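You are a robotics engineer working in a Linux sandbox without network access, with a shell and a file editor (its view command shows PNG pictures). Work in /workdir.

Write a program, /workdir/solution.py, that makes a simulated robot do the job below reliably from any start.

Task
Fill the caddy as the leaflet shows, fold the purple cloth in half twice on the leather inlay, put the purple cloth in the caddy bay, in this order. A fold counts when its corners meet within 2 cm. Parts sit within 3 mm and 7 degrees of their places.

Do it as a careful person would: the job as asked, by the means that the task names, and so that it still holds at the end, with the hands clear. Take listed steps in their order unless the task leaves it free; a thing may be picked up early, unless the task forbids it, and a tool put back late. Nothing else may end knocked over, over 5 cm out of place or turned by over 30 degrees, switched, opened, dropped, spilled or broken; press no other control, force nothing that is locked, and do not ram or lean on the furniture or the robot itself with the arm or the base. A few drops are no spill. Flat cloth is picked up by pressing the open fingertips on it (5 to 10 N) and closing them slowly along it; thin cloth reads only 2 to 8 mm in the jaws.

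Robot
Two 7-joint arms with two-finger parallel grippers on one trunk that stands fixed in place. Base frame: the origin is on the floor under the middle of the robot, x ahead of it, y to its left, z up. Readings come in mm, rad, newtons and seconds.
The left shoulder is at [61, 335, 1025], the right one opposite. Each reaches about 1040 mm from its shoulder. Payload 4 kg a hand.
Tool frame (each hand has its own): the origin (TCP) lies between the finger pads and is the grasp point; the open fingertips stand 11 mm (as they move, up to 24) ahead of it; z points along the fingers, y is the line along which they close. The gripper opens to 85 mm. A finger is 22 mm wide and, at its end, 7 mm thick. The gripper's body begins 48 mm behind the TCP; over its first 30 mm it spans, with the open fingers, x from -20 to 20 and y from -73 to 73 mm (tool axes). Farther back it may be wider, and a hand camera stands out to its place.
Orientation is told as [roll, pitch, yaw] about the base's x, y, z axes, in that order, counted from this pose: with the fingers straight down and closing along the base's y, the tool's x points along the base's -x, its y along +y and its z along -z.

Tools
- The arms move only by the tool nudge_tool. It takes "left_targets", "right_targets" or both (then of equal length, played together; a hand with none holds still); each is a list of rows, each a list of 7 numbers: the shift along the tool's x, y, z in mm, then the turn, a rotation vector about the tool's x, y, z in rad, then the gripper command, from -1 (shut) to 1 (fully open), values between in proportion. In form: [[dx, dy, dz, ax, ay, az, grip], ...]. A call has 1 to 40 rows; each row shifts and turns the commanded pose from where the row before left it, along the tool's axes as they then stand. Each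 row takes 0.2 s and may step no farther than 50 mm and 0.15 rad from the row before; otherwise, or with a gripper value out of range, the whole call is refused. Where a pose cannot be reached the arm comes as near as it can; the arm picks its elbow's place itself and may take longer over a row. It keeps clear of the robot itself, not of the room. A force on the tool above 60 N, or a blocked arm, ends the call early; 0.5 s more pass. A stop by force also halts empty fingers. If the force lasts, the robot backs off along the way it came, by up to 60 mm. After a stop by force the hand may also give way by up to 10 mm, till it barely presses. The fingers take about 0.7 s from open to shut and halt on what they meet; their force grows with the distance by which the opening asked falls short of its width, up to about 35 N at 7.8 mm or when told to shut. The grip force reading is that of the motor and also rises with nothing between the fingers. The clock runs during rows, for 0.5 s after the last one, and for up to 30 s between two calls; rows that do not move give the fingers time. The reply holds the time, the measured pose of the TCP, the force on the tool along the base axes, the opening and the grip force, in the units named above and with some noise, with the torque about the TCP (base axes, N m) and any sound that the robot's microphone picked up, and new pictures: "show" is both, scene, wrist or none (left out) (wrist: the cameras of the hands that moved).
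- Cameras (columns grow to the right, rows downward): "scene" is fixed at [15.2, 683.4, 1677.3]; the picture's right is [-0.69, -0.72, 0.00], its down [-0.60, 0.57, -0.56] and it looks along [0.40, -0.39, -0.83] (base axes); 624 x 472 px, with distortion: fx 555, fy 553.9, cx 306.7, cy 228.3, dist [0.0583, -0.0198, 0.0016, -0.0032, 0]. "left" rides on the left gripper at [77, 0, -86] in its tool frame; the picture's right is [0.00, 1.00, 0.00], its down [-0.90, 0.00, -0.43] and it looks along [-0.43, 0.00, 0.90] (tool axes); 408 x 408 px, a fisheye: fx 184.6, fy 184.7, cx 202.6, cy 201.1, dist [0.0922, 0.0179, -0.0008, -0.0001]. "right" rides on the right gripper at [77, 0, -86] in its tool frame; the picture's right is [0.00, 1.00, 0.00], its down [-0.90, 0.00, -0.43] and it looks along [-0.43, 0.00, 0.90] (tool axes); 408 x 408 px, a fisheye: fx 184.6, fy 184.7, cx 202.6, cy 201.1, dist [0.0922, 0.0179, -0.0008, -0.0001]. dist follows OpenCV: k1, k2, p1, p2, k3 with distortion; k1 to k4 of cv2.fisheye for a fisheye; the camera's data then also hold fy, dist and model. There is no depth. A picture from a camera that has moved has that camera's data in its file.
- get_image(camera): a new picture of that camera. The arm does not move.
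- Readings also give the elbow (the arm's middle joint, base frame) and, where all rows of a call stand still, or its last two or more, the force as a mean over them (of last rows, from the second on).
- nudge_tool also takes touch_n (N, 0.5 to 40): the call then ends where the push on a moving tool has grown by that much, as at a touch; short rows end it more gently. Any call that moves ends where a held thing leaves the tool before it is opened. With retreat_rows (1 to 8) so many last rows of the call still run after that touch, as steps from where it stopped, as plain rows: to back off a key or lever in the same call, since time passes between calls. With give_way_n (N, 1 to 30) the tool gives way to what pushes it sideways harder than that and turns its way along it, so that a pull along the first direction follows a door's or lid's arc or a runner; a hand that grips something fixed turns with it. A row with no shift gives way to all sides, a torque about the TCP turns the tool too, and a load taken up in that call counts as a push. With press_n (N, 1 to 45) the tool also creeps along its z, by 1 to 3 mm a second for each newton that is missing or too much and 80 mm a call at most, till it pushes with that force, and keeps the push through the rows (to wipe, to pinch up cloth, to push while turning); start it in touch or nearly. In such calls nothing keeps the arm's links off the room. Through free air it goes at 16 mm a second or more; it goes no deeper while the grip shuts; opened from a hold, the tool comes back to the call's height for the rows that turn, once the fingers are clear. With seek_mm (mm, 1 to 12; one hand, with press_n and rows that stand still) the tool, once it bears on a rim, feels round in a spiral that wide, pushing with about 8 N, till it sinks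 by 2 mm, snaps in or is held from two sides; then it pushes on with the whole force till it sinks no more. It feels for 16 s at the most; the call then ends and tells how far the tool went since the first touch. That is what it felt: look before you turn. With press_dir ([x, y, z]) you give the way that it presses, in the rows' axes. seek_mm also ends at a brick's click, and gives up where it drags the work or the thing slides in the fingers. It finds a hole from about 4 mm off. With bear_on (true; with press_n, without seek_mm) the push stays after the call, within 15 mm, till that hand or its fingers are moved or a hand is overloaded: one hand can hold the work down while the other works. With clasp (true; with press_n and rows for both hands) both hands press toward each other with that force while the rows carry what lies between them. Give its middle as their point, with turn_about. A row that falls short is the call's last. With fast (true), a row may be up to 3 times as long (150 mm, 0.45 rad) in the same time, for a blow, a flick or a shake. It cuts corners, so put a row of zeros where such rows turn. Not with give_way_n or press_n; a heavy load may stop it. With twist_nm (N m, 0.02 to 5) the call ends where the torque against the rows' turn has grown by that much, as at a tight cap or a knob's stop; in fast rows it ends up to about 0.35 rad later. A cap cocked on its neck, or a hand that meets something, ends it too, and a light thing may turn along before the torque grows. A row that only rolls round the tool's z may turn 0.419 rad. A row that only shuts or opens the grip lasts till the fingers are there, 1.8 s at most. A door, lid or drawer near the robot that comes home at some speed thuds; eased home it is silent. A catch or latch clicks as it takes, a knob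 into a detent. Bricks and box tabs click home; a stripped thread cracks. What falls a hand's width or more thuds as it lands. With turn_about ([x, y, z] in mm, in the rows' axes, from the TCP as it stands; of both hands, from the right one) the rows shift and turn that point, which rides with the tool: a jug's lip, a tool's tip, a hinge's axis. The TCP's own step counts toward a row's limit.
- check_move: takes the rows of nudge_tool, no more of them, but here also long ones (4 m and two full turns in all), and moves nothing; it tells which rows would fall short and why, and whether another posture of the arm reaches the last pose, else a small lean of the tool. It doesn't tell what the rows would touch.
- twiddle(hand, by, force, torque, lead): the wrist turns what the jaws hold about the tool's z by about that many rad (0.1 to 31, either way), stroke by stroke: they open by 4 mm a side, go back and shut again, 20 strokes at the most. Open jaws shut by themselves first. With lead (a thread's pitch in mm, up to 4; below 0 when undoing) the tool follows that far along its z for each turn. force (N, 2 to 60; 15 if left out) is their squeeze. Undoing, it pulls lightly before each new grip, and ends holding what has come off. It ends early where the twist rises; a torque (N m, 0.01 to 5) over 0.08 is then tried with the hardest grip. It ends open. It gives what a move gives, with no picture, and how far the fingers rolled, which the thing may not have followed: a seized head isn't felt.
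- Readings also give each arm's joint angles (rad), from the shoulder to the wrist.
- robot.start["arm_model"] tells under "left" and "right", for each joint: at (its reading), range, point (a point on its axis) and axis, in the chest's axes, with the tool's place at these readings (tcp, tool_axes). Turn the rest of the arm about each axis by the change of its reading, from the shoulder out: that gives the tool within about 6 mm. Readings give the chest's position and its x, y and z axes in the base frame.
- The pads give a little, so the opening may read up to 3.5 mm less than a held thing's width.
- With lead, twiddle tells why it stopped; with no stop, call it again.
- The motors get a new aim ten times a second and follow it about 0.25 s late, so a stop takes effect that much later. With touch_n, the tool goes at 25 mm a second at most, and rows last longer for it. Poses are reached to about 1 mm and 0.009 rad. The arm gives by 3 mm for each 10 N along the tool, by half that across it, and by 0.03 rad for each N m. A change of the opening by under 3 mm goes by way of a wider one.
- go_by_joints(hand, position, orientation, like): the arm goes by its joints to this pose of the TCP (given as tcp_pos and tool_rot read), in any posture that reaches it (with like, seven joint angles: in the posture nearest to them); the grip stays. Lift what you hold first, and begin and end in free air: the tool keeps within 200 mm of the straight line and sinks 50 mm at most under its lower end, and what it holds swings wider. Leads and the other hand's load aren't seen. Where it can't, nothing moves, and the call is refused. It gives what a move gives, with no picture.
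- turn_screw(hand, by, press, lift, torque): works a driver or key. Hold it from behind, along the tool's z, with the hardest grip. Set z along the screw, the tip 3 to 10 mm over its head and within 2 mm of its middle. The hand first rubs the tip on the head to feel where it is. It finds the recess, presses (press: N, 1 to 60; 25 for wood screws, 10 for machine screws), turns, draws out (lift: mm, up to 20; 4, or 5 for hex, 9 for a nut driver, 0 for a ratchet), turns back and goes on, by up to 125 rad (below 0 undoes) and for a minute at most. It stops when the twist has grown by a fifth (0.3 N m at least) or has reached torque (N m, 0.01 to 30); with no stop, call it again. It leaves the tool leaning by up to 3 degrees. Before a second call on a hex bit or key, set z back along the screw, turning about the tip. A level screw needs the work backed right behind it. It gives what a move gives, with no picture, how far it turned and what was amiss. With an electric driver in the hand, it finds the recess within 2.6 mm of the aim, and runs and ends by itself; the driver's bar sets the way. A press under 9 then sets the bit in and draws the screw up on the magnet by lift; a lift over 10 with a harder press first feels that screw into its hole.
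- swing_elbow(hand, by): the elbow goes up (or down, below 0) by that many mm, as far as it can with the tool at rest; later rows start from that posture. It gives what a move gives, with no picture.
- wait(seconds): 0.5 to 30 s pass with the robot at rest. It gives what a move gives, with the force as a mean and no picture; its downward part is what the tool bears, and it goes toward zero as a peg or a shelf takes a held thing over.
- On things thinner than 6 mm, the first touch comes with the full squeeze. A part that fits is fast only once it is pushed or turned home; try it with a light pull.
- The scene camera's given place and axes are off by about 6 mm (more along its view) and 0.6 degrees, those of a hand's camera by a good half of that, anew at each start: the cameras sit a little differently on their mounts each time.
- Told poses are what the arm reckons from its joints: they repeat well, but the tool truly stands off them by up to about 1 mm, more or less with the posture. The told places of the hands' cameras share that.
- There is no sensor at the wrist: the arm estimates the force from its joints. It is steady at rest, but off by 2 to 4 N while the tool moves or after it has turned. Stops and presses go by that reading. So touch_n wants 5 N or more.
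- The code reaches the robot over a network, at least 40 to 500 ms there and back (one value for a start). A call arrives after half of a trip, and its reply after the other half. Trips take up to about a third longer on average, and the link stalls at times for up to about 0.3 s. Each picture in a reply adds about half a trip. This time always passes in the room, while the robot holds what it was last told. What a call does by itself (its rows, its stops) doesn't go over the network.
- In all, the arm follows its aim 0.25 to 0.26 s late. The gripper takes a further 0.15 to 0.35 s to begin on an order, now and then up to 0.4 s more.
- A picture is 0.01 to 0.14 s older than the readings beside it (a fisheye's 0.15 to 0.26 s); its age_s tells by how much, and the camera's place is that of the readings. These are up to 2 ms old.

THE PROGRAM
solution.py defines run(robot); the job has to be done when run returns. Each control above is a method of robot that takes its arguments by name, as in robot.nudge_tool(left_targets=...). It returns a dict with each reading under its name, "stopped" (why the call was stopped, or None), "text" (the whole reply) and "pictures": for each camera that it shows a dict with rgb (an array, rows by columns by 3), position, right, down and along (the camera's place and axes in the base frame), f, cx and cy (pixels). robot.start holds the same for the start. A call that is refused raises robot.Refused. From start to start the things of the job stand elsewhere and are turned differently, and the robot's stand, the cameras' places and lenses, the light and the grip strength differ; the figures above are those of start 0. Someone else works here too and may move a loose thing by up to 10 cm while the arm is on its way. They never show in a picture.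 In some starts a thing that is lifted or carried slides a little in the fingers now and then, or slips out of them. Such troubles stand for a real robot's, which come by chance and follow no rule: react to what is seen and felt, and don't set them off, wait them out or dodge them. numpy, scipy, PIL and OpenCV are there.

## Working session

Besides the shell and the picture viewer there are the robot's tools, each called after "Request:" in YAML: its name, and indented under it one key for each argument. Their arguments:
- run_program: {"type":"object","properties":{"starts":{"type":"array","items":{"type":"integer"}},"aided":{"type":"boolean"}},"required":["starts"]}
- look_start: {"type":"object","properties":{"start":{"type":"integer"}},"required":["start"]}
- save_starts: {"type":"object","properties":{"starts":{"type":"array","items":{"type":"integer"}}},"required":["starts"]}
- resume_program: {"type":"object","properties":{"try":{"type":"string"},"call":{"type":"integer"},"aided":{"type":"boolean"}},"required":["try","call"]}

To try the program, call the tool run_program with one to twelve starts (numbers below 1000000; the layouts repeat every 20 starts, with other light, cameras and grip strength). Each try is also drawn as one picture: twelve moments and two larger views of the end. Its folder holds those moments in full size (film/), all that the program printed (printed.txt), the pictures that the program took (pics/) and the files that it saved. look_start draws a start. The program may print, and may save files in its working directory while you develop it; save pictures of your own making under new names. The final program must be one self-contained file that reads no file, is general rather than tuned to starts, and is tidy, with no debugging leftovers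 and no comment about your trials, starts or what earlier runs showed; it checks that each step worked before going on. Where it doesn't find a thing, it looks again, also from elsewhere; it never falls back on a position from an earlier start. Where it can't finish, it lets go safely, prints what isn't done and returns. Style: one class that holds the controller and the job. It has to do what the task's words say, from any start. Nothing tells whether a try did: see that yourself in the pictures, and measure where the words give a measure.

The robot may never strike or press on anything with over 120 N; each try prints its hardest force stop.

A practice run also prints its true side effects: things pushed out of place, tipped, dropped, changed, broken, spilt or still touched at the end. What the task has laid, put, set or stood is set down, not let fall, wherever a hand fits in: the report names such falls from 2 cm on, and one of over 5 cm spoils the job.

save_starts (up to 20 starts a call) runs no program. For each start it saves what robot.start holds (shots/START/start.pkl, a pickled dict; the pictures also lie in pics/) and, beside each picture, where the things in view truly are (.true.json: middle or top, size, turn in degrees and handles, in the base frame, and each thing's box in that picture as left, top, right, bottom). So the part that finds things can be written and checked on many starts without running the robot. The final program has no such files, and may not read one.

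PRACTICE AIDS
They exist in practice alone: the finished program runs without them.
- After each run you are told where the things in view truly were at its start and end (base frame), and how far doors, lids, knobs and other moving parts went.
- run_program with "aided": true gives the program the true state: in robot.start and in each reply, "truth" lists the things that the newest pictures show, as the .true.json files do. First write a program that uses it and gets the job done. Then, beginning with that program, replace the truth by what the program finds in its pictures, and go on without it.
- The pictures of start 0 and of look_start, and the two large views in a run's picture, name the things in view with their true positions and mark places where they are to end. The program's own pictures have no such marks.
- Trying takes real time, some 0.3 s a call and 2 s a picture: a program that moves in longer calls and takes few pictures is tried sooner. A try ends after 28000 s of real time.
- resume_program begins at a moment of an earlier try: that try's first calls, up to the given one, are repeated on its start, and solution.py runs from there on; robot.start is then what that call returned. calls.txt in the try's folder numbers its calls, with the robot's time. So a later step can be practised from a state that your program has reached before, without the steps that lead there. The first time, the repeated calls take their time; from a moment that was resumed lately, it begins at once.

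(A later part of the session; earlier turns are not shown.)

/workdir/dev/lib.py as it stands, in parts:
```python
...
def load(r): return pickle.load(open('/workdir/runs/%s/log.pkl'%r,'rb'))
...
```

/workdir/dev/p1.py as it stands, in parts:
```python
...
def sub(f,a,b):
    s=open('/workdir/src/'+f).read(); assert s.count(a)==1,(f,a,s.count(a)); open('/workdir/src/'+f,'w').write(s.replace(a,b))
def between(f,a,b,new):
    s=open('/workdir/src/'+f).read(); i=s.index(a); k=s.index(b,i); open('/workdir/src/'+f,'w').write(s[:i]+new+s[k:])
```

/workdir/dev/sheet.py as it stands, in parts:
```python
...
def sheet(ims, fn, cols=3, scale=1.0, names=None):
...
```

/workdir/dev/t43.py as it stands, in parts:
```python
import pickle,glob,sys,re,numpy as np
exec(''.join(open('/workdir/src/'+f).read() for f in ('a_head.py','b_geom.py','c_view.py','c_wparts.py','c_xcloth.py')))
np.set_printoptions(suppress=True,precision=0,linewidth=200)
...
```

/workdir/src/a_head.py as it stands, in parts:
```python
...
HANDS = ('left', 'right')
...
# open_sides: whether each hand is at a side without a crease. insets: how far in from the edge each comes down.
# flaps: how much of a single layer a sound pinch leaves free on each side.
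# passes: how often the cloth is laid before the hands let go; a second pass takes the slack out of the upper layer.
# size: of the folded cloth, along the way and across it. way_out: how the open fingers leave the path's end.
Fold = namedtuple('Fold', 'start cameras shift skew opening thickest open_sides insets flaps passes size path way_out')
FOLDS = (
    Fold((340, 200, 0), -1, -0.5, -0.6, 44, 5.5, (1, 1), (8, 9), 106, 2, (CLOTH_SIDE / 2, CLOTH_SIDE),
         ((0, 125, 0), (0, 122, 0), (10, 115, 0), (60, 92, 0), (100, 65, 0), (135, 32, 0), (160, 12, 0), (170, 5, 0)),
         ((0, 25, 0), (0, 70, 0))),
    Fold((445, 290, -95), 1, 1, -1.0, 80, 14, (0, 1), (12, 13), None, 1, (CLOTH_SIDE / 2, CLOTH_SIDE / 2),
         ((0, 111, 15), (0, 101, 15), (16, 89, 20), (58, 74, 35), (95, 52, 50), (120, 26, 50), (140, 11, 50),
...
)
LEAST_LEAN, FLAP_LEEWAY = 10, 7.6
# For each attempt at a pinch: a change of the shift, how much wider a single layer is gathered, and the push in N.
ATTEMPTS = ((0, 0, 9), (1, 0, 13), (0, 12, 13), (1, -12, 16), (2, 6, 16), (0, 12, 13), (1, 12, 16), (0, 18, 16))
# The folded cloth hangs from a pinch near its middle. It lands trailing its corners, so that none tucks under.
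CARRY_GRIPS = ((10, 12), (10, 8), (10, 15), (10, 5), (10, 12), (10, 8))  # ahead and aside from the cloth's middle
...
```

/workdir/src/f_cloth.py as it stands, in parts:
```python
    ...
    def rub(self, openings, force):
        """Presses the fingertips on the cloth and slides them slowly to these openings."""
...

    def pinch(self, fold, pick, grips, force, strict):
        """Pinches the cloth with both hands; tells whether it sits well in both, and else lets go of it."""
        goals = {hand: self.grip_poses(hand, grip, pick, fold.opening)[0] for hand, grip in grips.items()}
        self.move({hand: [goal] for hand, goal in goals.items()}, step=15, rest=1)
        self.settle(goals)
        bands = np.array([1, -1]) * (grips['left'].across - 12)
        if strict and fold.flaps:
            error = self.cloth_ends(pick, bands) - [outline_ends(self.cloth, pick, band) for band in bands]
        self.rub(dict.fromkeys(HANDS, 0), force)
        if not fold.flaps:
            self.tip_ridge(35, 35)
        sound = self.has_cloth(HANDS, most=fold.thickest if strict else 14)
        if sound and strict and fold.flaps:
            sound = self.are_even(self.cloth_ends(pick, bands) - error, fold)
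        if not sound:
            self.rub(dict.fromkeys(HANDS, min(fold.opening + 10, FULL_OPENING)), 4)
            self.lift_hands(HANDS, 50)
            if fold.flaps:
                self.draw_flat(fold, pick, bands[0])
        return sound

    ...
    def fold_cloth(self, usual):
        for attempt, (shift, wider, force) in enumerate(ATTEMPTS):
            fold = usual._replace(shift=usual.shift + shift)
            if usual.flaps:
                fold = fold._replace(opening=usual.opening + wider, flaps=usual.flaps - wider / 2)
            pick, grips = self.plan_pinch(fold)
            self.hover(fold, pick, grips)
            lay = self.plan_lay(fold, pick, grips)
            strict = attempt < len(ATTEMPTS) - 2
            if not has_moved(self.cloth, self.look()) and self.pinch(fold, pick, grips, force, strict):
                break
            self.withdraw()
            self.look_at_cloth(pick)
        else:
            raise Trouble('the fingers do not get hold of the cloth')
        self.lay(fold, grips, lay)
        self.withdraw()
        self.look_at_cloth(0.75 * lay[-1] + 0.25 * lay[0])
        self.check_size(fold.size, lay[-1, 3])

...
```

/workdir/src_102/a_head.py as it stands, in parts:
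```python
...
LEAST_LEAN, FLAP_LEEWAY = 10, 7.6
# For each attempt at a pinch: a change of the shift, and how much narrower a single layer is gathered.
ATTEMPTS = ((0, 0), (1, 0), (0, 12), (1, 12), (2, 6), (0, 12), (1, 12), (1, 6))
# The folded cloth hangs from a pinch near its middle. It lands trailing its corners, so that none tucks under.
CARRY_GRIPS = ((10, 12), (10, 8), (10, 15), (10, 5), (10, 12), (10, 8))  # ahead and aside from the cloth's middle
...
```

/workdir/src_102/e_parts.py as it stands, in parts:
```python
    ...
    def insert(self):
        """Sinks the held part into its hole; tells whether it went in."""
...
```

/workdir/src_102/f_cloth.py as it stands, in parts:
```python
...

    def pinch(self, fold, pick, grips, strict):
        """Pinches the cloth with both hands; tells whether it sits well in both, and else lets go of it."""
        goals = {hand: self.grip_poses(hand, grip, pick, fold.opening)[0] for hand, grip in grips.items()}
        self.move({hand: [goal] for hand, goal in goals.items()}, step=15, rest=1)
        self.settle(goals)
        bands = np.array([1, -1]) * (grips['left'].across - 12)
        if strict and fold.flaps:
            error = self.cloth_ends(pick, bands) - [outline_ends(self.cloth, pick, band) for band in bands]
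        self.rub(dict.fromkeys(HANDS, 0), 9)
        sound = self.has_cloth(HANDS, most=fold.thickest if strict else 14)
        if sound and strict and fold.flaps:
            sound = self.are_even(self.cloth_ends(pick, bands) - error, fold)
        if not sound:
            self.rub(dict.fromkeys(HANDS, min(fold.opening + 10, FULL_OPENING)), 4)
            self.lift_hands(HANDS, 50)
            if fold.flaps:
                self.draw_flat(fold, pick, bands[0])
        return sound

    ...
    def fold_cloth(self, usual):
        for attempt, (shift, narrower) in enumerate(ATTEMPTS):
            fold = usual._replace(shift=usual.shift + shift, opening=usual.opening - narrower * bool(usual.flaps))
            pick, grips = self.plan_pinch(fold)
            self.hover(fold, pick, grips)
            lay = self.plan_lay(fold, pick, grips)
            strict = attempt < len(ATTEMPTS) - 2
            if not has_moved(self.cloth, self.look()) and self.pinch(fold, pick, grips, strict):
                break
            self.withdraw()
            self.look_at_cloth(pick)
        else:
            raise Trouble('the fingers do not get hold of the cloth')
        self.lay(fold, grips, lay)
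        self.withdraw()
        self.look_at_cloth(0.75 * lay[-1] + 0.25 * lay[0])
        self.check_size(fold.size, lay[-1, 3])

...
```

```bash
cd /workdir; python - <<'P'
exec(open('/workdir/dev/p1.py').read())
sub('a_head.py',"Fold((445, 290, -95), 1, 1, -1.0, 80,","Fold((445, 290, -95), 1, 1, 0, 80,")
between('a_head.py',"# For each attempt at a pinch","# The folded cloth hangs",'''# For each attempt at a pinch: a change of the shift, and how much narrower a single layer is gathered.
ATTEMPTS = ((0, 0), (1, 0), (0, 0), (0, 12), (1, 0), (0, 0), (1, 0))
''')
sub('a_head.py',"(8, 9), 106, 2, (CLOTH","(8, 9), (102, 107), 3, (CLOTH")
sub('a_head.py',"leaves free on each side.","leaves free, behind it and ahead of it.")
sub('a_head.py',"a second pass takes the slack out of the upper layer","each pass takes slack out of the upper layer")
sub('a_head.py',"LEAST_LEAN, FLAP_LEEWAY = 10, 7.6","LEAST_LEAN, FLAP_LEEWAY = 10, 8")
sub('f_cloth.py',"def pinch(self, fold, pick, grips, force, strict):","def pinch(self, fold, pick, grips, strict):")
sub('f_cloth.py',"self.rub(dict.fromkeys(HANDS, 0), force)","self.rub(dict.fromkeys(HANDS, 0), 9)")
sub('f_cloth.py',"self.pinch(fold, pick, grips, force, strict)","self.pinch(fold, pick, grips, strict)")
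between('f_cloth.py',"        for attempt, (shift, wider, force)","            pick, grips = self.plan_pinch",'''        for attempt, (shift, narrower) in enumerate(ATTEMPTS):
            fold = usual._replace(shift=usual.shift + shift, opening=usual.opening - narrower * bool(usual.flaps))
''')
P
./mk.sh; awk 'length>120{print FILENAME": "FNR}' solution.py; cp solution.py final_105.py
cat > dev/score.py <<'P'
import sys,glob,re,json,numpy as np,os
for R in sorted(glob.glob('/workdir/runs/%s_*'%sys.argv[1])):
    print(R[-3:],os.listdir(R)) if len(sys.argv)>2 else 0
P
ls runs/104_start909
```

```text
calls.txt
film
film.png
log.pkl
notes.txt
pics
printed.txt
snap.pkl
solution.py
state.pkl
```

Request:
run_program:
  starts: [800,801,802,803,804,805,806,807,808,809,810,811]

```text
start 800: the program ran to its end; ended at 557 s after 252 calls; force stops 0; side effects: none; picture: runs/105_start800/film.png
truly, at the start (base frame, mm): silver dip jar middle [590.0, 197.0, 766.0], turned -43.0 degrees; polish bottle middle [341.0, 130.0, 780.0], turned 1.0 degrees; rinse bottle middle [510.0, 53.0, 781.0], turned 138.0 degrees; rouge stick middle [397.0, 204.0, 770.0], turned 56.0 degrees; swab tube middle [470.0, -26.0, 776.0], turned 62.0 degrees; wax stick middle [513.0, 116.0, 771.0], turned 102.0 degrees; dusting brush middle [567.0, 41.0, 780.0], turned 160.0 degrees; purple cloth middle [504.0, 230.0, 740.0], its own corners [[379.0, 363.0, 741.0], [370.0, 113.0, 741.0], [622.0, 102.0, 741.0], [630.0, 351.0, 742.0]], 100% lying open; leather inlay top [520.0, 280.0, 740.0], turned -90.0 degrees; caddy bay top [458.0, 570.0, 745.0], turned -90.0 degrees; caddy middle [515.0, 570.0, 754.0], turned -90.0 degrees; silver care set leaflet middle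 [830.0, 221.0, 873.0], turned -91.0 degrees
truly, at the end (base frame, mm): silver dip jar middle [639.0, 630.0, 770.0], turned -46.0 degrees; polish bottle middle [641.0, 568.0, 785.0], turned -46.0 degrees; rinse bottle middle [641.0, 508.0, 782.0], turned 142.0 degrees; rouge stick middle [581.0, 636.0, 774.0], turned 48.0 degrees; swab tube middle [582.0, 589.0, 777.0], turned 40.0 degrees; wax stick middle [580.0, 543.0, 775.0], turned 120.0 degrees; dusting brush middle [580.0, 502.0, 781.0], turned -139.0 degrees; purple cloth middle [457.0, 558.0, 751.0], its own corners [[393.0, 623.0, 746.0], [392.0, 603.0, 746.0], [411.0, 613.0, 746.0], [412.0, 629.0, 746.0]], 27% lying open; leather inlay top [520.0, 280.0, 740.0], turned -90.0 degrees; caddy bay top [458.0, 570.0, 745.0], turned -90.0 degrees; caddy middle [515.0, 570.0, 754.0], turned -90.0 degrees
The caddy is filled and the folded cloth lies in its bay.

start 801: the program ran to its end; ended at 514 s after 250 calls; force stops 0; side effects: none; picture: runs/105_start801/film.png
truly, at the start (base frame, mm): silver dip jar middle [315.0, 94.0, 765.0], turned -146.0 degrees; polish bottle middle [469.0, 127.0, 781.0], turned 57.0 degrees; rinse bottle middle [457.0, -129.0, 777.0], turned 115.0 degrees; rouge stick middle [281.0, -82.0, 773.0], turned -134.0 degrees; swab tube middle [557.0, -22.0, 776.0], turned 141.0 degrees; wax stick middle [341.0, -49.0, 774.0], turned -45.0 degrees; dusting brush middle [376.0, -237.0, 776.0], turned 149.0 degrees; purple cloth middle [421.0, 229.0, 740.0], its own corners [[294.0, 359.0, 741.0], [289.0, 110.0, 740.0], [542.0, 103.0, 741.0], [546.0, 352.0, 742.0]], 100% lying open; leather inlay top [420.0, 230.0, 740.0], turned -90.0 degrees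; caddy bay top [358.0, 520.0, 745.0], turned -90.0 degrees; grey goods tray middle [415.0, -44.0, 745.0], turned -90.0 degrees; caddy middle [415.0, 520.0, 754.0], turned -90.0 degrees; silver care set leaflet middle [764.0, 306.0, 873.0], turned -85.0 degrees
truly, at the end (base frame, mm): silver dip jar middle [540.0, 581.0, 770.0], turned -151.0 degrees; polish bottle middle [541.0, 517.0, 785.0], turned 0.0 degrees; rinse bottle middle [541.0, 459.0, 782.0], turned 119.0 degrees; rouge stick middle [482.0, 586.0, 774.0], turned -130.0 degrees; swab tube middle [480.0, 539.0, 777.0], turned 113.0 degrees; wax stick middle [481.0, 494.0, 775.0], turned -15.0 degrees; dusting brush middle [480.0, 450.0, 781.0], turned 121.0 degrees; purple cloth middle [349.0, 512.0, 752.0], its own corners [[302.0, 578.0, 749.0], [286.0, 564.0, 746.0], [299.0, 572.0, 747.0], [293.0, 575.0, 747.0]], 24% lying open; leather inlay top [420.0, 230.0, 740.0], turned -90.0 degrees; caddy bay top [358.0, 520.0, 745.0], turned -90.0 degrees; caddy middle [415.0, 520.0, 754.0], turned -90.0 degrees
The caddy is filled and the folded cloth lies in its bay.

start 802: the program ran to its end; ended at 516 s after 238 calls; force stops 0; side effects: none; picture: runs/105_start802/film.png
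truly, at the start (base frame, mm): silver dip jar middle [406.0, -4.0, 766.0], turned -179.0 degrees; polish bottle middle [634.0, -130.0, 784.0], turned 123.0 degrees; rinse bottle middle [362.0, -277.0, 777.0], turned 143.0 degrees; rouge stick middle [362.0, -182.0, 773.0], turned -162.0 degrees; swab tube middle [667.0, 4.0, 772.0], turned -151.0 degrees; wax stick middle [500.0, -293.0, 770.0], turned -147.0 degrees; dusting brush middle [396.0, -104.0, 780.0], turned 11.0 degrees; purple cloth middle [503.0, 75.0, 740.0], its own corners [[376.0, 207.0, 741.0], [369.0, -42.0, 741.0], [622.0, -51.0, 741.0], [628.0, 198.0, 742.0]], 100% lying open; leather inlay top [520.0, 130.0, 740.0], turned -90.0 degrees; caddy bay top [459.0, 420.0, 745.0], turned -90.0 degrees; grey goods tray middle [498.0, -147.0, 745.0], turned -91.0 degrees; caddy middle [515.0, 420.0, 754.0], turned -90.0 degrees
truly, at the end (base frame, mm): silver dip jar middle [638.0, 480.0, 770.0], turned 178.0 degrees; polish bottle middle [641.0, 418.0, 785.0], turned 80.0 degrees; rinse bottle middle [641.0, 358.0, 782.0], turned 149.0 degrees; rouge stick middle [582.0, 486.0, 774.0], turned -102.0 degrees; swab tube middle [581.0, 438.0, 777.0], turned 159.0 degrees; wax stick middle [581.0, 393.0, 775.0], turned -71.0 degrees; dusting brush middle [581.0, 351.0, 781.0], turned 82.0 degrees; purple cloth middle [458.0, 415.0, 749.0], its own corners [[392.0, 473.0, 748.0], [397.0, 468.0, 746.0], [408.0, 473.0, 747.0], [397.0, 475.0, 746.0]], 27% lying open; leather inlay top [520.0, 130.0, 740.0], turned -90.0 degrees; caddy bay top [458.0, 420.0, 745.0], turned -90.0 degrees; caddy middle [515.0, 420.0, 754.0], turned -90.0 degrees
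The caddy is filled and the folded cloth lies in its bay.

start 803: the program ran to its end; ended at 585 s after 263 calls; force stops 0; side effects: none; picture: runs/105_start803/film.png
truly, at the start (base frame, mm): silver dip jar middle [530.0, -230.0, 765.0], turned -24.0 degrees; polish bottle middle [646.0, 100.0, 780.0], turned -132.0 degrees; rinse bottle middle [759.0, 2.0, 777.0], turned 112.0 degrees; rouge stick middle [450.0, -200.0, 769.0], turned 121.0 degrees; swab tube middle [333.0, 19.0, 772.0], turned 111.0 degrees; wax stick middle [527.0, -58.0, 774.0], turned 104.0 degrees; dusting brush middle [646.0, -16.0, 780.0], turned -81.0 degrees; purple cloth middle [521.0, 229.0, 740.0], its own corners [[394.0, 359.0, 741.0], [389.0, 110.0, 741.0], [642.0, 103.0, 740.0], [646.0, 352.0, 742.0]], 100% lying open; leather inlay top [520.0, 230.0, 740.0], turned -90.0 degrees; caddy bay top [458.0, 520.0, 745.0], turned -90.0 degrees; caddy middle [515.0, 520.0, 754.0], turned -90.0 degrees
truly, at the end (base frame, mm): silver dip jar middle [638.0, 580.0, 770.0], turned -25.0 degrees; polish bottle middle [641.0, 518.0, 785.0], turned 163.0 degrees; rinse bottle middle [640.0, 458.0, 782.0], turned 60.0 degrees; rouge stick middle [580.0, 586.0, 774.0], turned 142.0 degrees; swab tube middle [580.0, 538.0, 777.0], turned 77.0 degrees; wax stick middle [580.0, 493.0, 775.0], turned 132.0 degrees; dusting brush middle [580.0, 452.0, 781.0], turned -8.0 degrees; purple cloth middle [445.0, 515.0, 750.0], its own corners [[385.0, 575.0, 748.0], [383.0, 568.0, 746.0], [388.0, 570.0, 746.0], [387.0, 578.0, 747.0]], 25% lying open; leather inlay top [520.0, 230.0, 740.0], turned -90.0 degrees; caddy bay top [458.0, 520.0, 745.0], turned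 -90.0 degrees; caddy middle [515.0, 520.0, 754.0], turned -90.0 degrees
The caddy is filled and the folded cloth lies in its bay.

start 804: the program ran to its end; ended at 501 s after 252 calls; force stops 0; side effects: none; picture: runs/105_start804/film.png
truly, at the start (base frame, mm): silver dip jar middle [395.0, 97.0, 765.0], turned 7.0 degrees; polish bottle middle [562.0, -178.0, 780.0], turned -68.0 degrees; rinse bottle middle [558.0, 99.0, 778.0], turned 170.0 degrees; rouge stick middle [392.0, 12.0, 773.0], turned -128.0 degrees; swab tube middle [639.0, 164.0, 773.0], turned -56.0 degrees; wax stick middle [427.0, -41.0, 774.0], turned -137.0 degrees; dusting brush middle [484.0, 7.0, 780.0], turned -77.0 degrees; purple cloth middle [546.0, 206.0, 740.0], its own corners [[385.0, 292.0, 741.0], [456.0, 53.0, 741.0], [698.0, 122.0, 741.0], [627.0, 361.0, 742.0]], 100% lying open; leather inlay top [520.0, 230.0, 740.0], turned -90.0 degrees; caddy bay top [459.0, 520.0, 745.0], turned -90.0 degrees; grey goods tray middle [492.0, -39.0, 745.0], turned -90.0 degrees; caddy middle [515.0, 520.0, 754.0], turned -90.0 degrees
truly, at the end (base frame, mm): silver dip jar middle [639.0, 579.0, 770.0], turned 5.0 degrees; polish bottle middle [641.0, 517.0, 785.0], turned -125.0 degrees; rinse bottle middle [642.0, 457.0, 782.0], turned 178.0 degrees; rouge stick middle [582.0, 587.0, 774.0], turned -119.0 degrees; swab tube middle [581.0, 539.0, 777.0], turned -108.0 degrees; wax stick middle [582.0, 494.0, 775.0], turned -149.0 degrees; dusting brush middle [580.0, 451.0, 781.0], turned 4.0 degrees; purple cloth middle [445.0, 509.0, 751.0], its own corners [[402.0, 576.0, 749.0], [378.0, 565.0, 746.0], [396.0, 574.0, 746.0], [404.0,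 573.0, 747.0]], 25% lying open; leather inlay top [520.0, 230.0, 740.0], turned -90.0 degrees; caddy bay top [459.0, 520.0, 745.0], turned -90.0 degrees; caddy middle [515.0, 520.0, 754.0], turned -90.0 degrees
The caddy is filled and the folded cloth lies in its bay.

start 805: the program ran to its end; ended at 630 s after 260 calls; force stops 0; side effects: none; picture: runs/105_start805/film.png
truly, at the start (base frame, mm): silver dip jar middle [776.0, -57.0, 765.0], turned -7.0 degrees; polish bottle middle [453.0, -70.0, 784.0], turned -68.0 degrees; rinse bottle middle [548.0, -198.0, 777.0], turned -89.0 degrees; rouge stick middle [370.0, -169.0, 769.0], turned -134.0 degrees; swab tube middle [388.0, -38.0, 772.0], turned -109.0 degrees; wax stick middle [645.0, -82.0, 774.0], turned 52.0 degrees; dusting brush middle [716.0, 121.0, 776.0], turned -76.0 degrees; purple cloth middle [580.0, 127.0, 740.0], its own corners [[445.0, 250.0, 741.0], [454.0, 1.0, 741.0], [706.0, 8.0, 741.0], [697.0, 256.0, 742.0]], 100% lying open; leather inlay top [570.0, 180.0, 740.0], turned -90.0 degrees; caddy bay top [509.0, 470.0, 745.0], turned -90.0 degrees; grey goods tray middle [565.0, -95.0, 745.0], turned -90.0 degrees; caddy middle [565.0, 470.0, 754.0], turned -90.0 degrees
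truly, at the end (base frame, mm): silver dip jar middle [687.0, 532.0, 770.0], turned -10.0 degrees; polish bottle middle [690.0, 468.0, 785.0], turned -118.0 degrees; rinse bottle middle [690.0, 409.0, 782.0], turned -109.0 degrees; rouge stick middle [631.0, 537.0, 774.0], turned -115.0 degrees; swab tube middle [630.0, 488.0, 777.0], turned -150.0 degrees; wax stick middle [630.0, 444.0, 775.0], turned 59.0 degrees; dusting brush middle [631.0, 400.0, 781.0], turned -21.0 degrees; purple cloth middle [499.0, 463.0, 752.0], its own corners [[444.0, 514.0, 747.0], [429.0, 513.0, 746.0], [446.0, 521.0, 746.0], [446.0, 520.0, 747.0]], 27% lying open; leather inlay top [570.0, 180.0, 740.0], turned -90.0 degrees; caddy bay top [508.0, 470.0, 745.0], turned -90.0 degrees; caddy middle [564.0, 470.0, 754.0], turned -90.0 degrees
The caddy is filled and the folded cloth lies in its bay.

start 806: the program ran to its end; ended at 557 s after 247 calls; force stops 0; side effects: none; picture: runs/105_start806/film.png
truly, at the start (base frame, mm): silver dip jar middle [429.0, 116.0, 765.0], turned -97.0 degrees; polish bottle middle [512.0, -31.0, 784.0], turned -177.0 degrees; rinse bottle middle [608.0, -1.0, 781.0], turned 150.0 degrees; rouge stick middle [414.0, 27.0, 773.0], turned -171.0 degrees; swab tube middle [375.0, -144.0, 772.0], turned -132.0 degrees; wax stick middle [362.0, -49.0, 774.0], turned 126.0 degrees; dusting brush middle [469.0, 27.0, 780.0], turned 104.0 degrees; purple cloth middle [472.0, 251.0, 740.0], its own corners [[353.0, 390.0, 741.0], [333.0, 142.0, 741.0], [584.0, 118.0, 741.0], [604.0, 366.0, 742.0]], 100% lying open; leather inlay top [470.0, 280.0, 740.0], turned -90.0 degrees; caddy bay top [409.0, 570.0, 745.0],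 turned -90.0 degrees; caddy middle [465.0, 570.0, 754.0], turned -90.0 degrees; grey goods tray middle [465.0, 5.0, 745.0], turned -90.0 degrees
truly, at the end (base frame, mm): silver dip jar middle [589.0, 630.0, 770.0], turned -98.0 degrees; polish bottle middle [591.0, 567.0, 785.0], turned 141.0 degrees; rinse bottle middle [591.0, 508.0, 782.0], turned 155.0 degrees; rouge stick middle [532.0, 636.0, 774.0], turned -172.0 degrees; swab tube middle [532.0, 589.0, 777.0], turned -152.0 degrees; wax stick middle [531.0, 543.0, 775.0], turned 157.0 degrees; dusting brush middle [530.0, 500.0, 781.0], turned 176.0 degrees; purple cloth middle [407.0, 565.0, 752.0], its own corners [[336.0, 619.0, 747.0], [348.0, 613.0, 746.0], [363.0, 622.0, 747.0], [352.0, 625.0, 746.0]], 26% lying open; leather inlay top [470.0, 280.0, 740.0], turned -90.0 degrees; caddy bay top [409.0, 570.0, 745.0], turned -90.0 degrees; caddy middle [465.0, 570.0, 754.0], turned -90.0 degrees
The caddy is filled and the folded cloth lies in its bay.

start 807: the program ran to its end; ended at 605 s after 241 calls; force stops 0; side effects: none; picture: runs/105_start807/film.png
truly, at the start (base frame, mm): silver dip jar middle [546.0, 80.0, 765.0], turned 39.0 degrees; polish bottle middle [414.0, -145.0, 780.0], turned 62.0 degrees; rinse bottle middle [444.0, -1.0, 781.0], turned -11.0 degrees; rouge stick middle [530.0, -162.0, 769.0], turned -5.0 degrees; swab tube middle [344.0, 130.0, 772.0], turned -26.0 degrees; wax stick middle [320.0, -91.0, 770.0], turned -119.0 degrees; dusting brush middle [717.0, 21.0, 776.0], turned 35.0 degrees; purple cloth middle [583.0, 235.0, 740.0], its own corners [[432.0, 339.0, 741.0], [476.0, 93.0, 741.0], [725.0, 135.0, 741.0], [680.0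, 380.0, 742.0]], 100% lying open; leather inlay top [520.0, 230.0, 740.0], turned -90.0 degrees; caddy bay top [458.0, 520.0, 745.0], turned -90.0 degrees; caddy middle [515.0, 520.0, 754.0], turned -90.0 degrees
truly, at the end (base frame, mm): silver dip jar middle [638.0, 580.0, 770.0], turned 46.0 degrees; polish bottle middle [641.0, 518.0, 785.0], turned 13.0 degrees; rinse bottle middle [641.0, 459.0, 782.0], turned -17.0 degrees; rouge stick middle [580.0, 587.0, 774.0], turned 23.0 degrees; swab tube middle [582.0, 539.0, 777.0], turned -59.0 degrees; wax stick middle [581.0, 493.0, 775.0], turned -89.0 degrees; dusting brush middle [582.0, 451.0, 781.0], turned 118.0 degrees; purple cloth middle [448.0, 512.0, 754.0], its own corners [[398.0, 572.0, 750.0], [391.0, 571.0, 746.0], [399.0, 577.0, 747.0], [401.0, 571.0, 748.0]], 24% lying open; leather inlay top [520.0, 230.0, 740.0], turned -90.0 degrees; caddy bay top [458.0, 520.0, 745.0], turned -90.0 degrees; caddy middle [515.0, 520.0, 754.0], turned -90.0 degrees
The caddy is filled and the folded cloth lies in its bay.

start 808: the program ran to its end; ended at 902 s after 335 calls; force stops 0; side effects: none; picture: runs/105_start808/film.png
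truly, at the start (base frame, mm): silver dip jar middle [445.0, -189.0, 765.0], turned 156.0 degrees; polish bottle middle [399.0, 60.0, 780.0], turned 91.0 degrees; rinse bottle middle [267.0, 188.0, 777.0], turned -26.0 degrees; rouge stick middle [385.0, -64.0, 773.0], turned 25.0 degrees; swab tube middle [504.0, 141.0, 773.0], turned 110.0 degrees; wax stick middle [447.0, -73.0, 774.0], turned -45.0 degrees; dusting brush middle [490.0, -64.0, 780.0], turned 142.0 degrees; purple cloth middle [422.0, 228.0, 740.0], its own corners [[294.0, 359.0, 741.0], [289.0, 110.0, 741.0], [542.0, 103.0, 741.0], [546.0, 352.0, 742.0]], 100% lying open; leather inlay top [420.0, 230.0, 740.0], turned -90.0 degrees; caddy bay top [359.0, 520.0, 745.0], turned -90.0 degrees; caddy middle [415.0, 520.0, 754.0], turned -90.0 degrees; grey goods tray middle [415.0, -45.0, 745.0], turned -90.0 degrees
truly, at the end (base frame, mm): silver dip jar middle [541.0, 574.0, 770.0], turned 163.0 degrees; polish bottle middle [399.0, 60.0, 780.0], turned 91.0 degrees; rinse bottle middle [479.0, 257.0, 756.0], turned -99.0 degrees; rouge stick middle [385.0, -64.0, 773.0], turned 25.0 degrees; swab tube middle [504.0, 141.0, 773.0], turned 110.0 degrees; wax stick middle [447.0, -73.0, 774.0], turned -45.0 degrees; dusting brush middle [490.0, -64.0, 780.0], turned 142.0 degrees; purple cloth middle [421.0, 228.0, 740.0], its own corners [[294.0, 359.0, 741.0], [289.0, 110.0, 741.0], [542.0, 103.0, 741.0], [545.0, 352.0, 742.0]], 100% lying open; leather inlay top [420.0, 230.0, 740.0], turned -90.0 degrees; caddy bay top [361.0, 516.0, 745.0], turned -90.0 degrees; caddy middle [418.0, 516.0, 754.0], turned -90.0 degrees; silver care set leaflet middle [759.0, 219.0, 873.0], turned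 -102.0 degrees
Looking again: the rinse bottle is not where it was.
Looking again: the rinse bottle is not where it was.
Looking again: the rinse bottle is not where it was.
Looking again: the rinse bottle is not where it was.
Looking again: the rinse bottle is not where it was.
Looking again: the rinse bottle is not where it was.
Looking again: the rinse bottle is not where it was.
Looking again: the rinse bottle is not where it was.
Stopped: not all parts went in. Not done: fill the caddy; find the cloth; fold the cloth once; fold it again; put it in the bay.

start 809: the program ran to its end; ended at 712 s after 304 calls; force stops 0; side effects: none; picture: runs/105_start809/film.png
truly, at the start (base frame, mm): silver dip jar middle [430.0, 55.0, 766.0], turned -124.0 degrees; polish bottle middle [585.0, 36.0, 780.0], turned -55.0 degrees; rinse bottle middle [410.0, -277.0, 777.0], turned 171.0 degrees; rouge stick middle [334.0, -119.0, 773.0], turned -28.0 degrees; swab tube middle [242.0, -19.0, 772.0], turned -53.0 degrees; wax stick middle [475.0, -51.0, 774.0], turned 131.0 degrees; dusting brush middle [242.0, -161.0, 776.0], turned -127.0 degrees; purple cloth middle [394.0, 142.0, 740.0], its own corners [[275.0, 281.0, 741.0], [255.0, 32.0, 741.0], [506.0, 10.0, 741.0], [526.0, 258.0, 742.0]], 100% lying open; leather inlay top [420.0, 180.0, 740.0], turned -90.0 degrees; caddy bay top [358.0, 470.0, 745.0], turned -90.0 degrees; caddy middle [415.0, 470.0, 754.0], turned -90.0 degrees; grey goods tray middle [415.0, -95.0, 745.0], turned -90.0 degrees; silver care set leaflet middle [738.0, 164.0, 873.0], turned -87.0 degrees
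truly, at the end (base frame, mm): silver dip jar middle [539.0, 530.0, 770.0], turned -124.0 degrees; polish bottle middle [541.0, 466.0, 785.0], turned 50.0 degrees; rinse bottle middle [541.0, 408.0, 782.0], turned 151.0 degrees; rouge stick middle [481.0, 536.0, 774.0], turned -9.0 degrees; swab tube middle [481.0, 488.0, 777.0], turned -75.0 degrees; wax stick middle [481.0, 443.0, 775.0], turned 159.0 degrees; dusting brush middle [480.0, 401.0, 781.0], turned -12.0 degrees; purple cloth middle [349.0, 460.0, 750.0], its own corners [[295.0, 521.0, 749.0], [287.0, 506.0, 746.0], [286.0, 510.0, 747.0], [288.0, 515.0, 747.0]], 25% lying open; leather inlay top [420.0, 180.0, 740.0], turned -90.0 degrees; caddy bay top [358.0, 470.0, 745.0], turned -90.0 degrees; caddy middle [415.0, 470.0, 754.0], turned -90.0 degrees
Looking again: the left hand did not get there: stopped in row 11 (left hand): the held thing left the tool; the commanded pose is now the measured one.
The caddy is filled and the folded cloth lies in its bay.

start 810: the program ran to its end; ended at 590 s after 264 calls; force stops 0; side effects: none; picture: runs/105_start810/film.png
truly, at the start (base frame, mm): silver dip jar middle [321.0, -196.0, 765.0], turned 103.0 degrees; polish bottle middle [481.0, 4.0, 781.0], turned -25.0 degrees; rinse bottle middle [420.0, -127.0, 781.0], turned -12.0 degrees; rouge stick middle [607.0, 27.0, 770.0], turned 55.0 degrees; swab tube middle [591.0, -105.0, 776.0], turned 128.0 degrees; wax stick middle [678.0, -5.0, 770.0], turned 111.0 degrees; dusting brush middle [503.0, -149.0, 780.0], turned 77.0 degrees; purple cloth middle [580.0, 118.0, 740.0], its own corners [[426.0, 217.0, 741.0], [477.0, -27.0, 741.0], [725.0, 22.0, 741.0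], [674.0, 266.0, 742.0]], 100% lying open; leather inlay top [520.0, 130.0, 740.0], turned -90.0 degrees; caddy bay top [459.0, 420.0, 745.0], turned -90.0 degrees; grey goods tray middle [515.0, -145.0, 745.0], turned -90.0 degrees; caddy middle [515.0, 420.0, 754.0], turned -90.0 degrees
truly, at the end (base frame, mm): silver dip jar middle [637.0, 483.0, 770.0], turned 105.0 degrees; polish bottle middle [638.0, 421.0, 785.0], turned -74.0 degrees; rinse bottle middle [636.0, 361.0, 782.0], turned -3.0 degrees; rouge stick middle [579.0, 490.0, 774.0], turned 55.0 degrees; swab tube middle [577.0, 442.0, 777.0], turned 74.0 degrees; wax stick middle [577.0, 398.0, 775.0], turned 101.0 degrees; dusting brush middle [575.0, 355.0, 781.0], turned 157.0 degrees; purple cloth middle [453.0, 417.0, 750.0], its own corners [[394.0, 478.0, 749.0], [397.0, 477.0, 746.0], [398.0, 477.0, 746.0], [399.0, 478.0, 747.0]], 26% lying open; leather inlay top [520.0, 130.0, 740.0], turned -90.0 degrees; caddy bay top [455.0, 426.0, 745.0], turned -91.0 degrees; caddy middle [511.0, 425.0, 754.0], turned -91.0 degrees
The caddy is filled and the folded cloth lies in its bay.

start 811: the program ran to its end; ended at 783 s after 320 calls; force stops 0; side effects: none; picture: runs/105_start811/film.png
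truly, at the start (base frame, mm): silver dip jar middle [406.0, -244.0, 765.0], turned 44.0 degrees; polish bottle middle [510.0, -1.0, 781.0], turned 64.0 degrees; rinse bottle middle [758.0, -111.0, 777.0], turned 111.0 degrees; rouge stick middle [654.0, 27.0, 769.0], turned 37.0 degrees; swab tube middle [457.0, -152.0, 776.0], turned -178.0 degrees; wax stick middle [318.0, -88.0, 770.0], turned 23.0 degrees; dusting brush middle [612.0, -152.0, 780.0], turned -75.0 degrees; purple cloth middle [494.0, 91.0, 740.0], its own corners [[373.0, 228.0, 741.0], [357.0, -21.0, 741.0], [609.0, -39.0, 741.0], [624.0, 209.0, 742.0]], 100% lying open; leather inlay top [520.0, 130.0, 740.0], turned -90.0 degrees; caddy bay top [459.0, 420.0, 745.0], turned -90.0 degrees; grey goods tray middle [515.0, -145.0, 745.0], turned -90.0 degrees; caddy middle [515.0, 420.0, 754.0], turned -90.0 degrees; silver care set leaflet middle [855.0, 161.0, 873.0], turned -93.0 degrees
truly, at the end (base frame, mm): silver dip jar middle [640.0, 480.0, 770.0], turned 47.0 degrees; polish bottle middle [642.0, 417.0, 785.0], turned 18.0 degrees; rinse bottle middle [640.0, 358.0, 782.0], turned 160.0 degrees; rouge stick middle [581.0, 486.0, 774.0], turned 35.0 degrees; swab tube middle [581.0, 438.0, 777.0], turned 155.0 degrees; wax stick middle [581.0, 393.0, 775.0], turned 58.0 degrees; dusting brush middle [580.0, 351.0, 781.0], turned -106.0 degrees; purple cloth middle [442.0, 413.0, 753.0], its own corners [[387.0, 471.0, 749.0], [373.0, 460.0, 746.0], [387.0, 471.0, 747.0], [390.0, 472.0, 747.0]], 24% lying open; leather inlay top [520.0, 130.0, 740.0], turned -90.0 degrees; caddy bay top [459.0, 420.0, 745.0], turned -90.0 degrees; caddy middle [515.0, 420.0, 754.0], turned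 -90.0 degrees
Looking again: the silver dip jar is not in the fingers.
Looking again: the left hand did not get there: stopped in row 4 (left hand): the held thing left the tool; the commanded pose is now the measured one.
The caddy is filled and the folded cloth lies in its bay.
```

```bash
cd /workdir; python - <<'P'
import sys,glob,json,numpy as np,os
sys.path.insert(0,'/workdir/dev')
from sheet import sheet
from PIL import Image
ims=[];names=[]
for s in (800,804,806,801,811,805,803,810):
    run='/workdir/runs/105_start%d'%s
    F=[f for f in sorted(glob.glob(run+'/pics/*_left.png')) if abs(json.load(open(f[:-3]+'json'))['position'][2]-987)<10]
    G=[f for f,g in zip(F,F[1:]+['999']) if int(os.path.basename(g)[:3])-int(os.path.basename(f)[:3])>2]
    for f in G[-3:]:
        im=np.array(Image.open(f).convert('RGB'))[55:205,95:310]; ims.append(im); names.append(run[-3:]+' '+os.path.basename(f)[:3])
sheet(ims,'/workdir/v/a.png',6,1.25,names)
P
sed -n '/def locate\|def scan/,$p' src/e_parts.py | grep -n "not where it was" ; grep -n "not where it was" -B22 src/e_parts.py | cut -d- -f2- | head -40
```

```text
49:        raise Trouble(f'the {part.name} is not where it was')
        bearing = self.bearing('left', point)
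        choices = np.array(list(product((120, 90, 60, 35), (0, -40, 40, -80, 80), range(-20, 60, 10))))
        poses = np.array([camera_over(point + 85 * toward(bearing + side * around), CLEAR_Z, [bearing + turn, tilt, 0])
                          for around, turn, tilt in choices])
        axes = tool_axes(poses)
        sight = (unit(point - poses[:, :3] - axes @ CAMERA_PLACE) * (axes @ CAMERA_TURN[:, 2])).sum(1)
        costs = self.awkwardness('left', poses, FULL_OPENING, self.leaflet_points, 40)
        costs += np.maximum(0, np.degrees(np.arccos(sight)) - 45) / 4
        return poses[(costs + abs(choices - [120, 0, 0]) @ [1 / 60, 1 / 110, 1 / 150]).argmin()]

    def locate(self, part):
        """Looks at a part closely from two sides; gives those views."""
        for _ in range(3):
            if part not in self.seen:
                break
            middle = middle_of(part, self.seen[part])
            views = [self.look(self.station(middle, side)) for side in (1, -1)]
            self.seen[part] = fit_part(views, part, *self.seen[part][:2], 10.0)
            if self.seen[part].score < 0.22:
                self.search(views, [part], level_grid(np.r_[middle[:2], TABLE_Z + 2], 130, 4.0))
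            if part in self.seen and norm(middle_of(part, self.seen[part]) - middle) < 20:
                return views
121:        raise Trouble(f'the {part.name} is not where it was')
```

View /workdir/v/a.png

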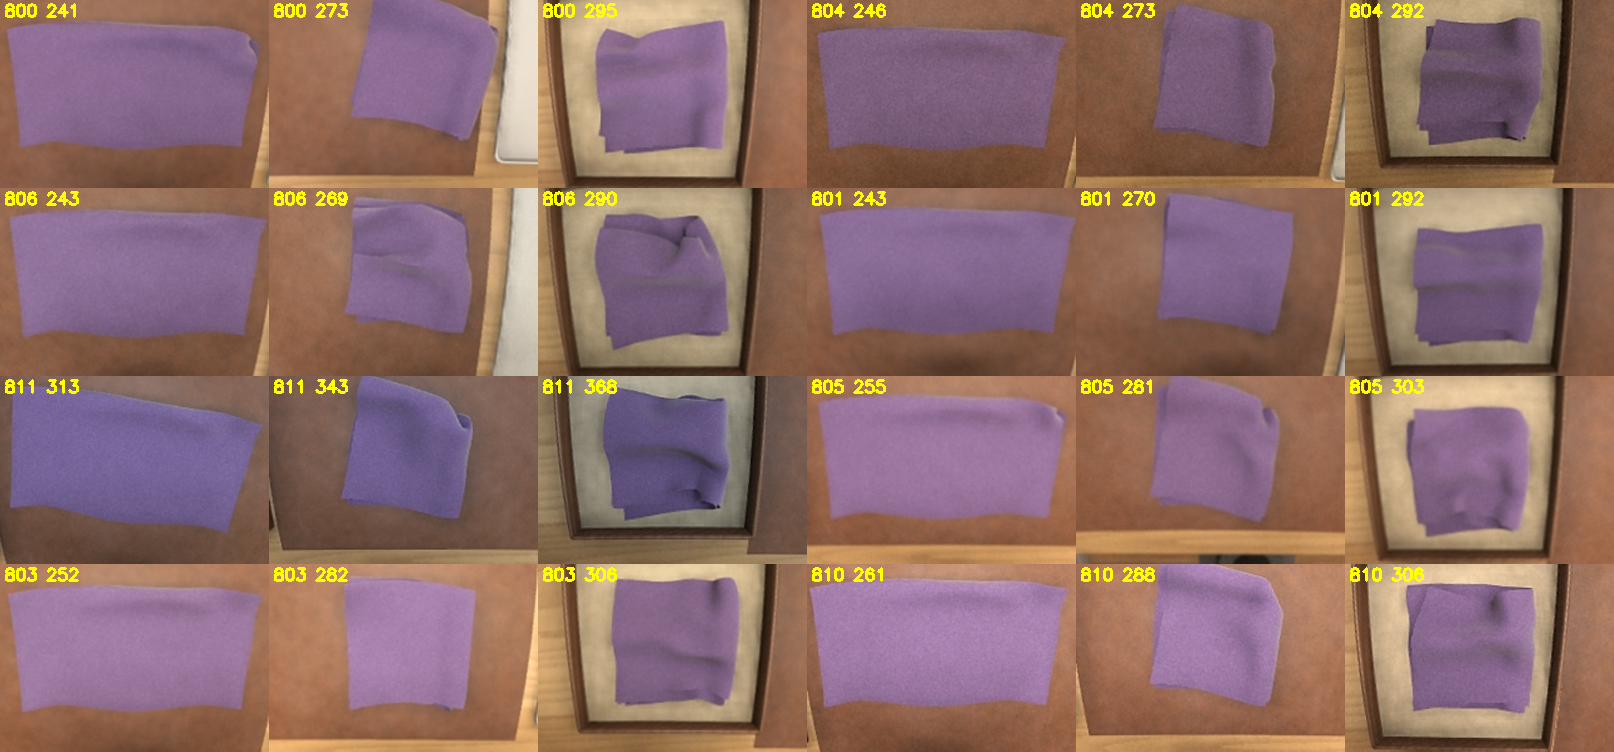

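```bash
cd /workdir; sed -n 56,99p src/e_parts.py; sed -n '/def stow(/,$p' src/e_parts.py; python - <<'P'
import sys,glob,json,numpy as np,os
sys.path.insert(0,'/workdir/dev')
from sheet import sheet
from PIL import Image
F=sorted(glob.glob('/workdir/runs/105_start808/pics/*_left.png'))
print(len(F),[os.path.basename(f)[:3] for f in F[:30]])
F=F[6:24]
sheet([np.array(Image.open(f).convert('RGB')) for f in F],'/workdir/v/a.png',6,0.65,[os.path.basename(f)[:3] for f in F])
P
```

```text
    def search(self, views, parts, grid):
        """Notes where the parts are, standing or else lying, so that no two share a place."""
        for part in parts:
            self.seen.pop(part, None)
        for lying in (False, True):
            missing = [part for part in parts if part not in self.seen or self.seen[part].score < 0.4]
            allowed = self.on_table(grid)
            for other in set(self.seen) - set(missing):
                allowed &= norm((grid - middle_of(other, self.seen[other]))[..., :2]) > other.width / 2 + 5
            found = [(part, self.seen.pop(part)) for part in missing if part in self.seen]
            found += [(part, sighting) for part in missing for sighting in sightings(views, part, grid, allowed, lying)]
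            for part, sighting in sorted(found, key=lambda pair: -pair[1].score):
                taken = any(norm((middle_of(other, there) - middle_of(part, sighting))[:2]) < 22
                            for other, there in self.seen.items())
                if sighting.score > 0.17 and part not in self.seen and not taken:
                    self.seen[part] = sighting

    def scan(self, thorough=False):
        """Looks over the table for all the waiting parts, and once more from elsewhere if one is missing."""
        grid = level_grid(WORK_MIDDLE + 2 * UP, WORK_HALF, 4.0)
        views, (x, y) = [], self.inlay[:2]
        rounds = ([(-140, -30), (-140, -200), (-140, -370), (70, -370), (70, -200), (70, -30)],
                  [(40, 150), (-40, 300), (-140, 150), (-40, -110), (-40, -450), (170, -300)])
        for stations in rounds:
            for ahead, aside in stations:
                point = np.array([max(x + ahead, 300), y + aside, CLEAR_Z + 50])
                poses = poses_at(point, [self.bearing('left', point) * 0.6], range(0, 60, 10))
                costs = self.awkwardness('left', poses, FULL_OPENING, self.leaflet_points, 50)
                best = (costs + abs(poses[:, 4] - 20 * (ahead > 0)) / 100).argmin()
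                if costs[best] < 10:
                    views.append(self.look(poses[best]))
            self.search(views, self.waiting, grid)
            if sum(seen.score > 0.35 for seen in self.seen.values()) == len(self.waiting) and not thorough:
                break

    def obstacles(self, but):
        """Points on the leaflet and on all the parts but one."""
        loose = [hull_points(part, seen.foot, seen.axis) for part, seen in self.seen.items() if part != but]
        stowed = [hull_points(part, self.hole(part) - HOLE_DEPTH * UP) for part in PARTS if part not in self.waiting]
        return np.vstack([self.leaflet_points, *loose, *stowed])

    def station(self, point, side):
        """An easy pose from which the camera sees a point from its left (1) or its right (-1)."""
        bearing = self.bearing('left', point)
    def stow(self, part):
        """One go at bringing a part into its hole; it may only clear the way, or stand the part up for the next go."""
        neighbour = self.in_the_way(part)
        self.grasp(neighbour or part)
        if neighbour or not -22 < self.held.tilt < 45 or not self.insert():
            self.set_down()
            return
        self.waiting.remove(part)
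        del self.seen[part]

    def recover(self):
        """Frees the left hand after trouble: what it still holds is set down."""
        if self.held and self.width('left') > self.held.part.width - 5:
            self.set_down()
        self.held, pose = None, self.aim['left']
        self.set_jaws(['left'], min(FULL_OPENING, self.width('left') + 12))
        self.move({'left': [raised(pose, max(0, CLEAR_Z - pose[2]))]}, step=25)
        self.set_jaws(['left'], FULL_OPENING)
        self.ease_arm('left', HOME['left'])

    def fill_caddy(self):
        troubles = 0
        for _ in range(4 * len(PARTS)):
            try:
                if not self.waiting:
                    return self.check_caddy()
                if not self.seen:
                    self.scan(thorough=troubles > 2)
                self.stow(self.waiting[0])
            except Trouble as trouble:
                troubles += 1
                print(f'Looking again: {trouble}.')
                self.recover()
                self.seen.clear()
                if troubles == 8:
                    break
        raise Trouble('not all parts went in')
128 ['000', '012', '015', '017', '020', '023', '025', '028', '031', '033', '036', '038', '041', '043', '046', '048', '051', '053', '056', '058', '061', '063', '065', '076', '085', '087', '090', '099', '116', '118']
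```

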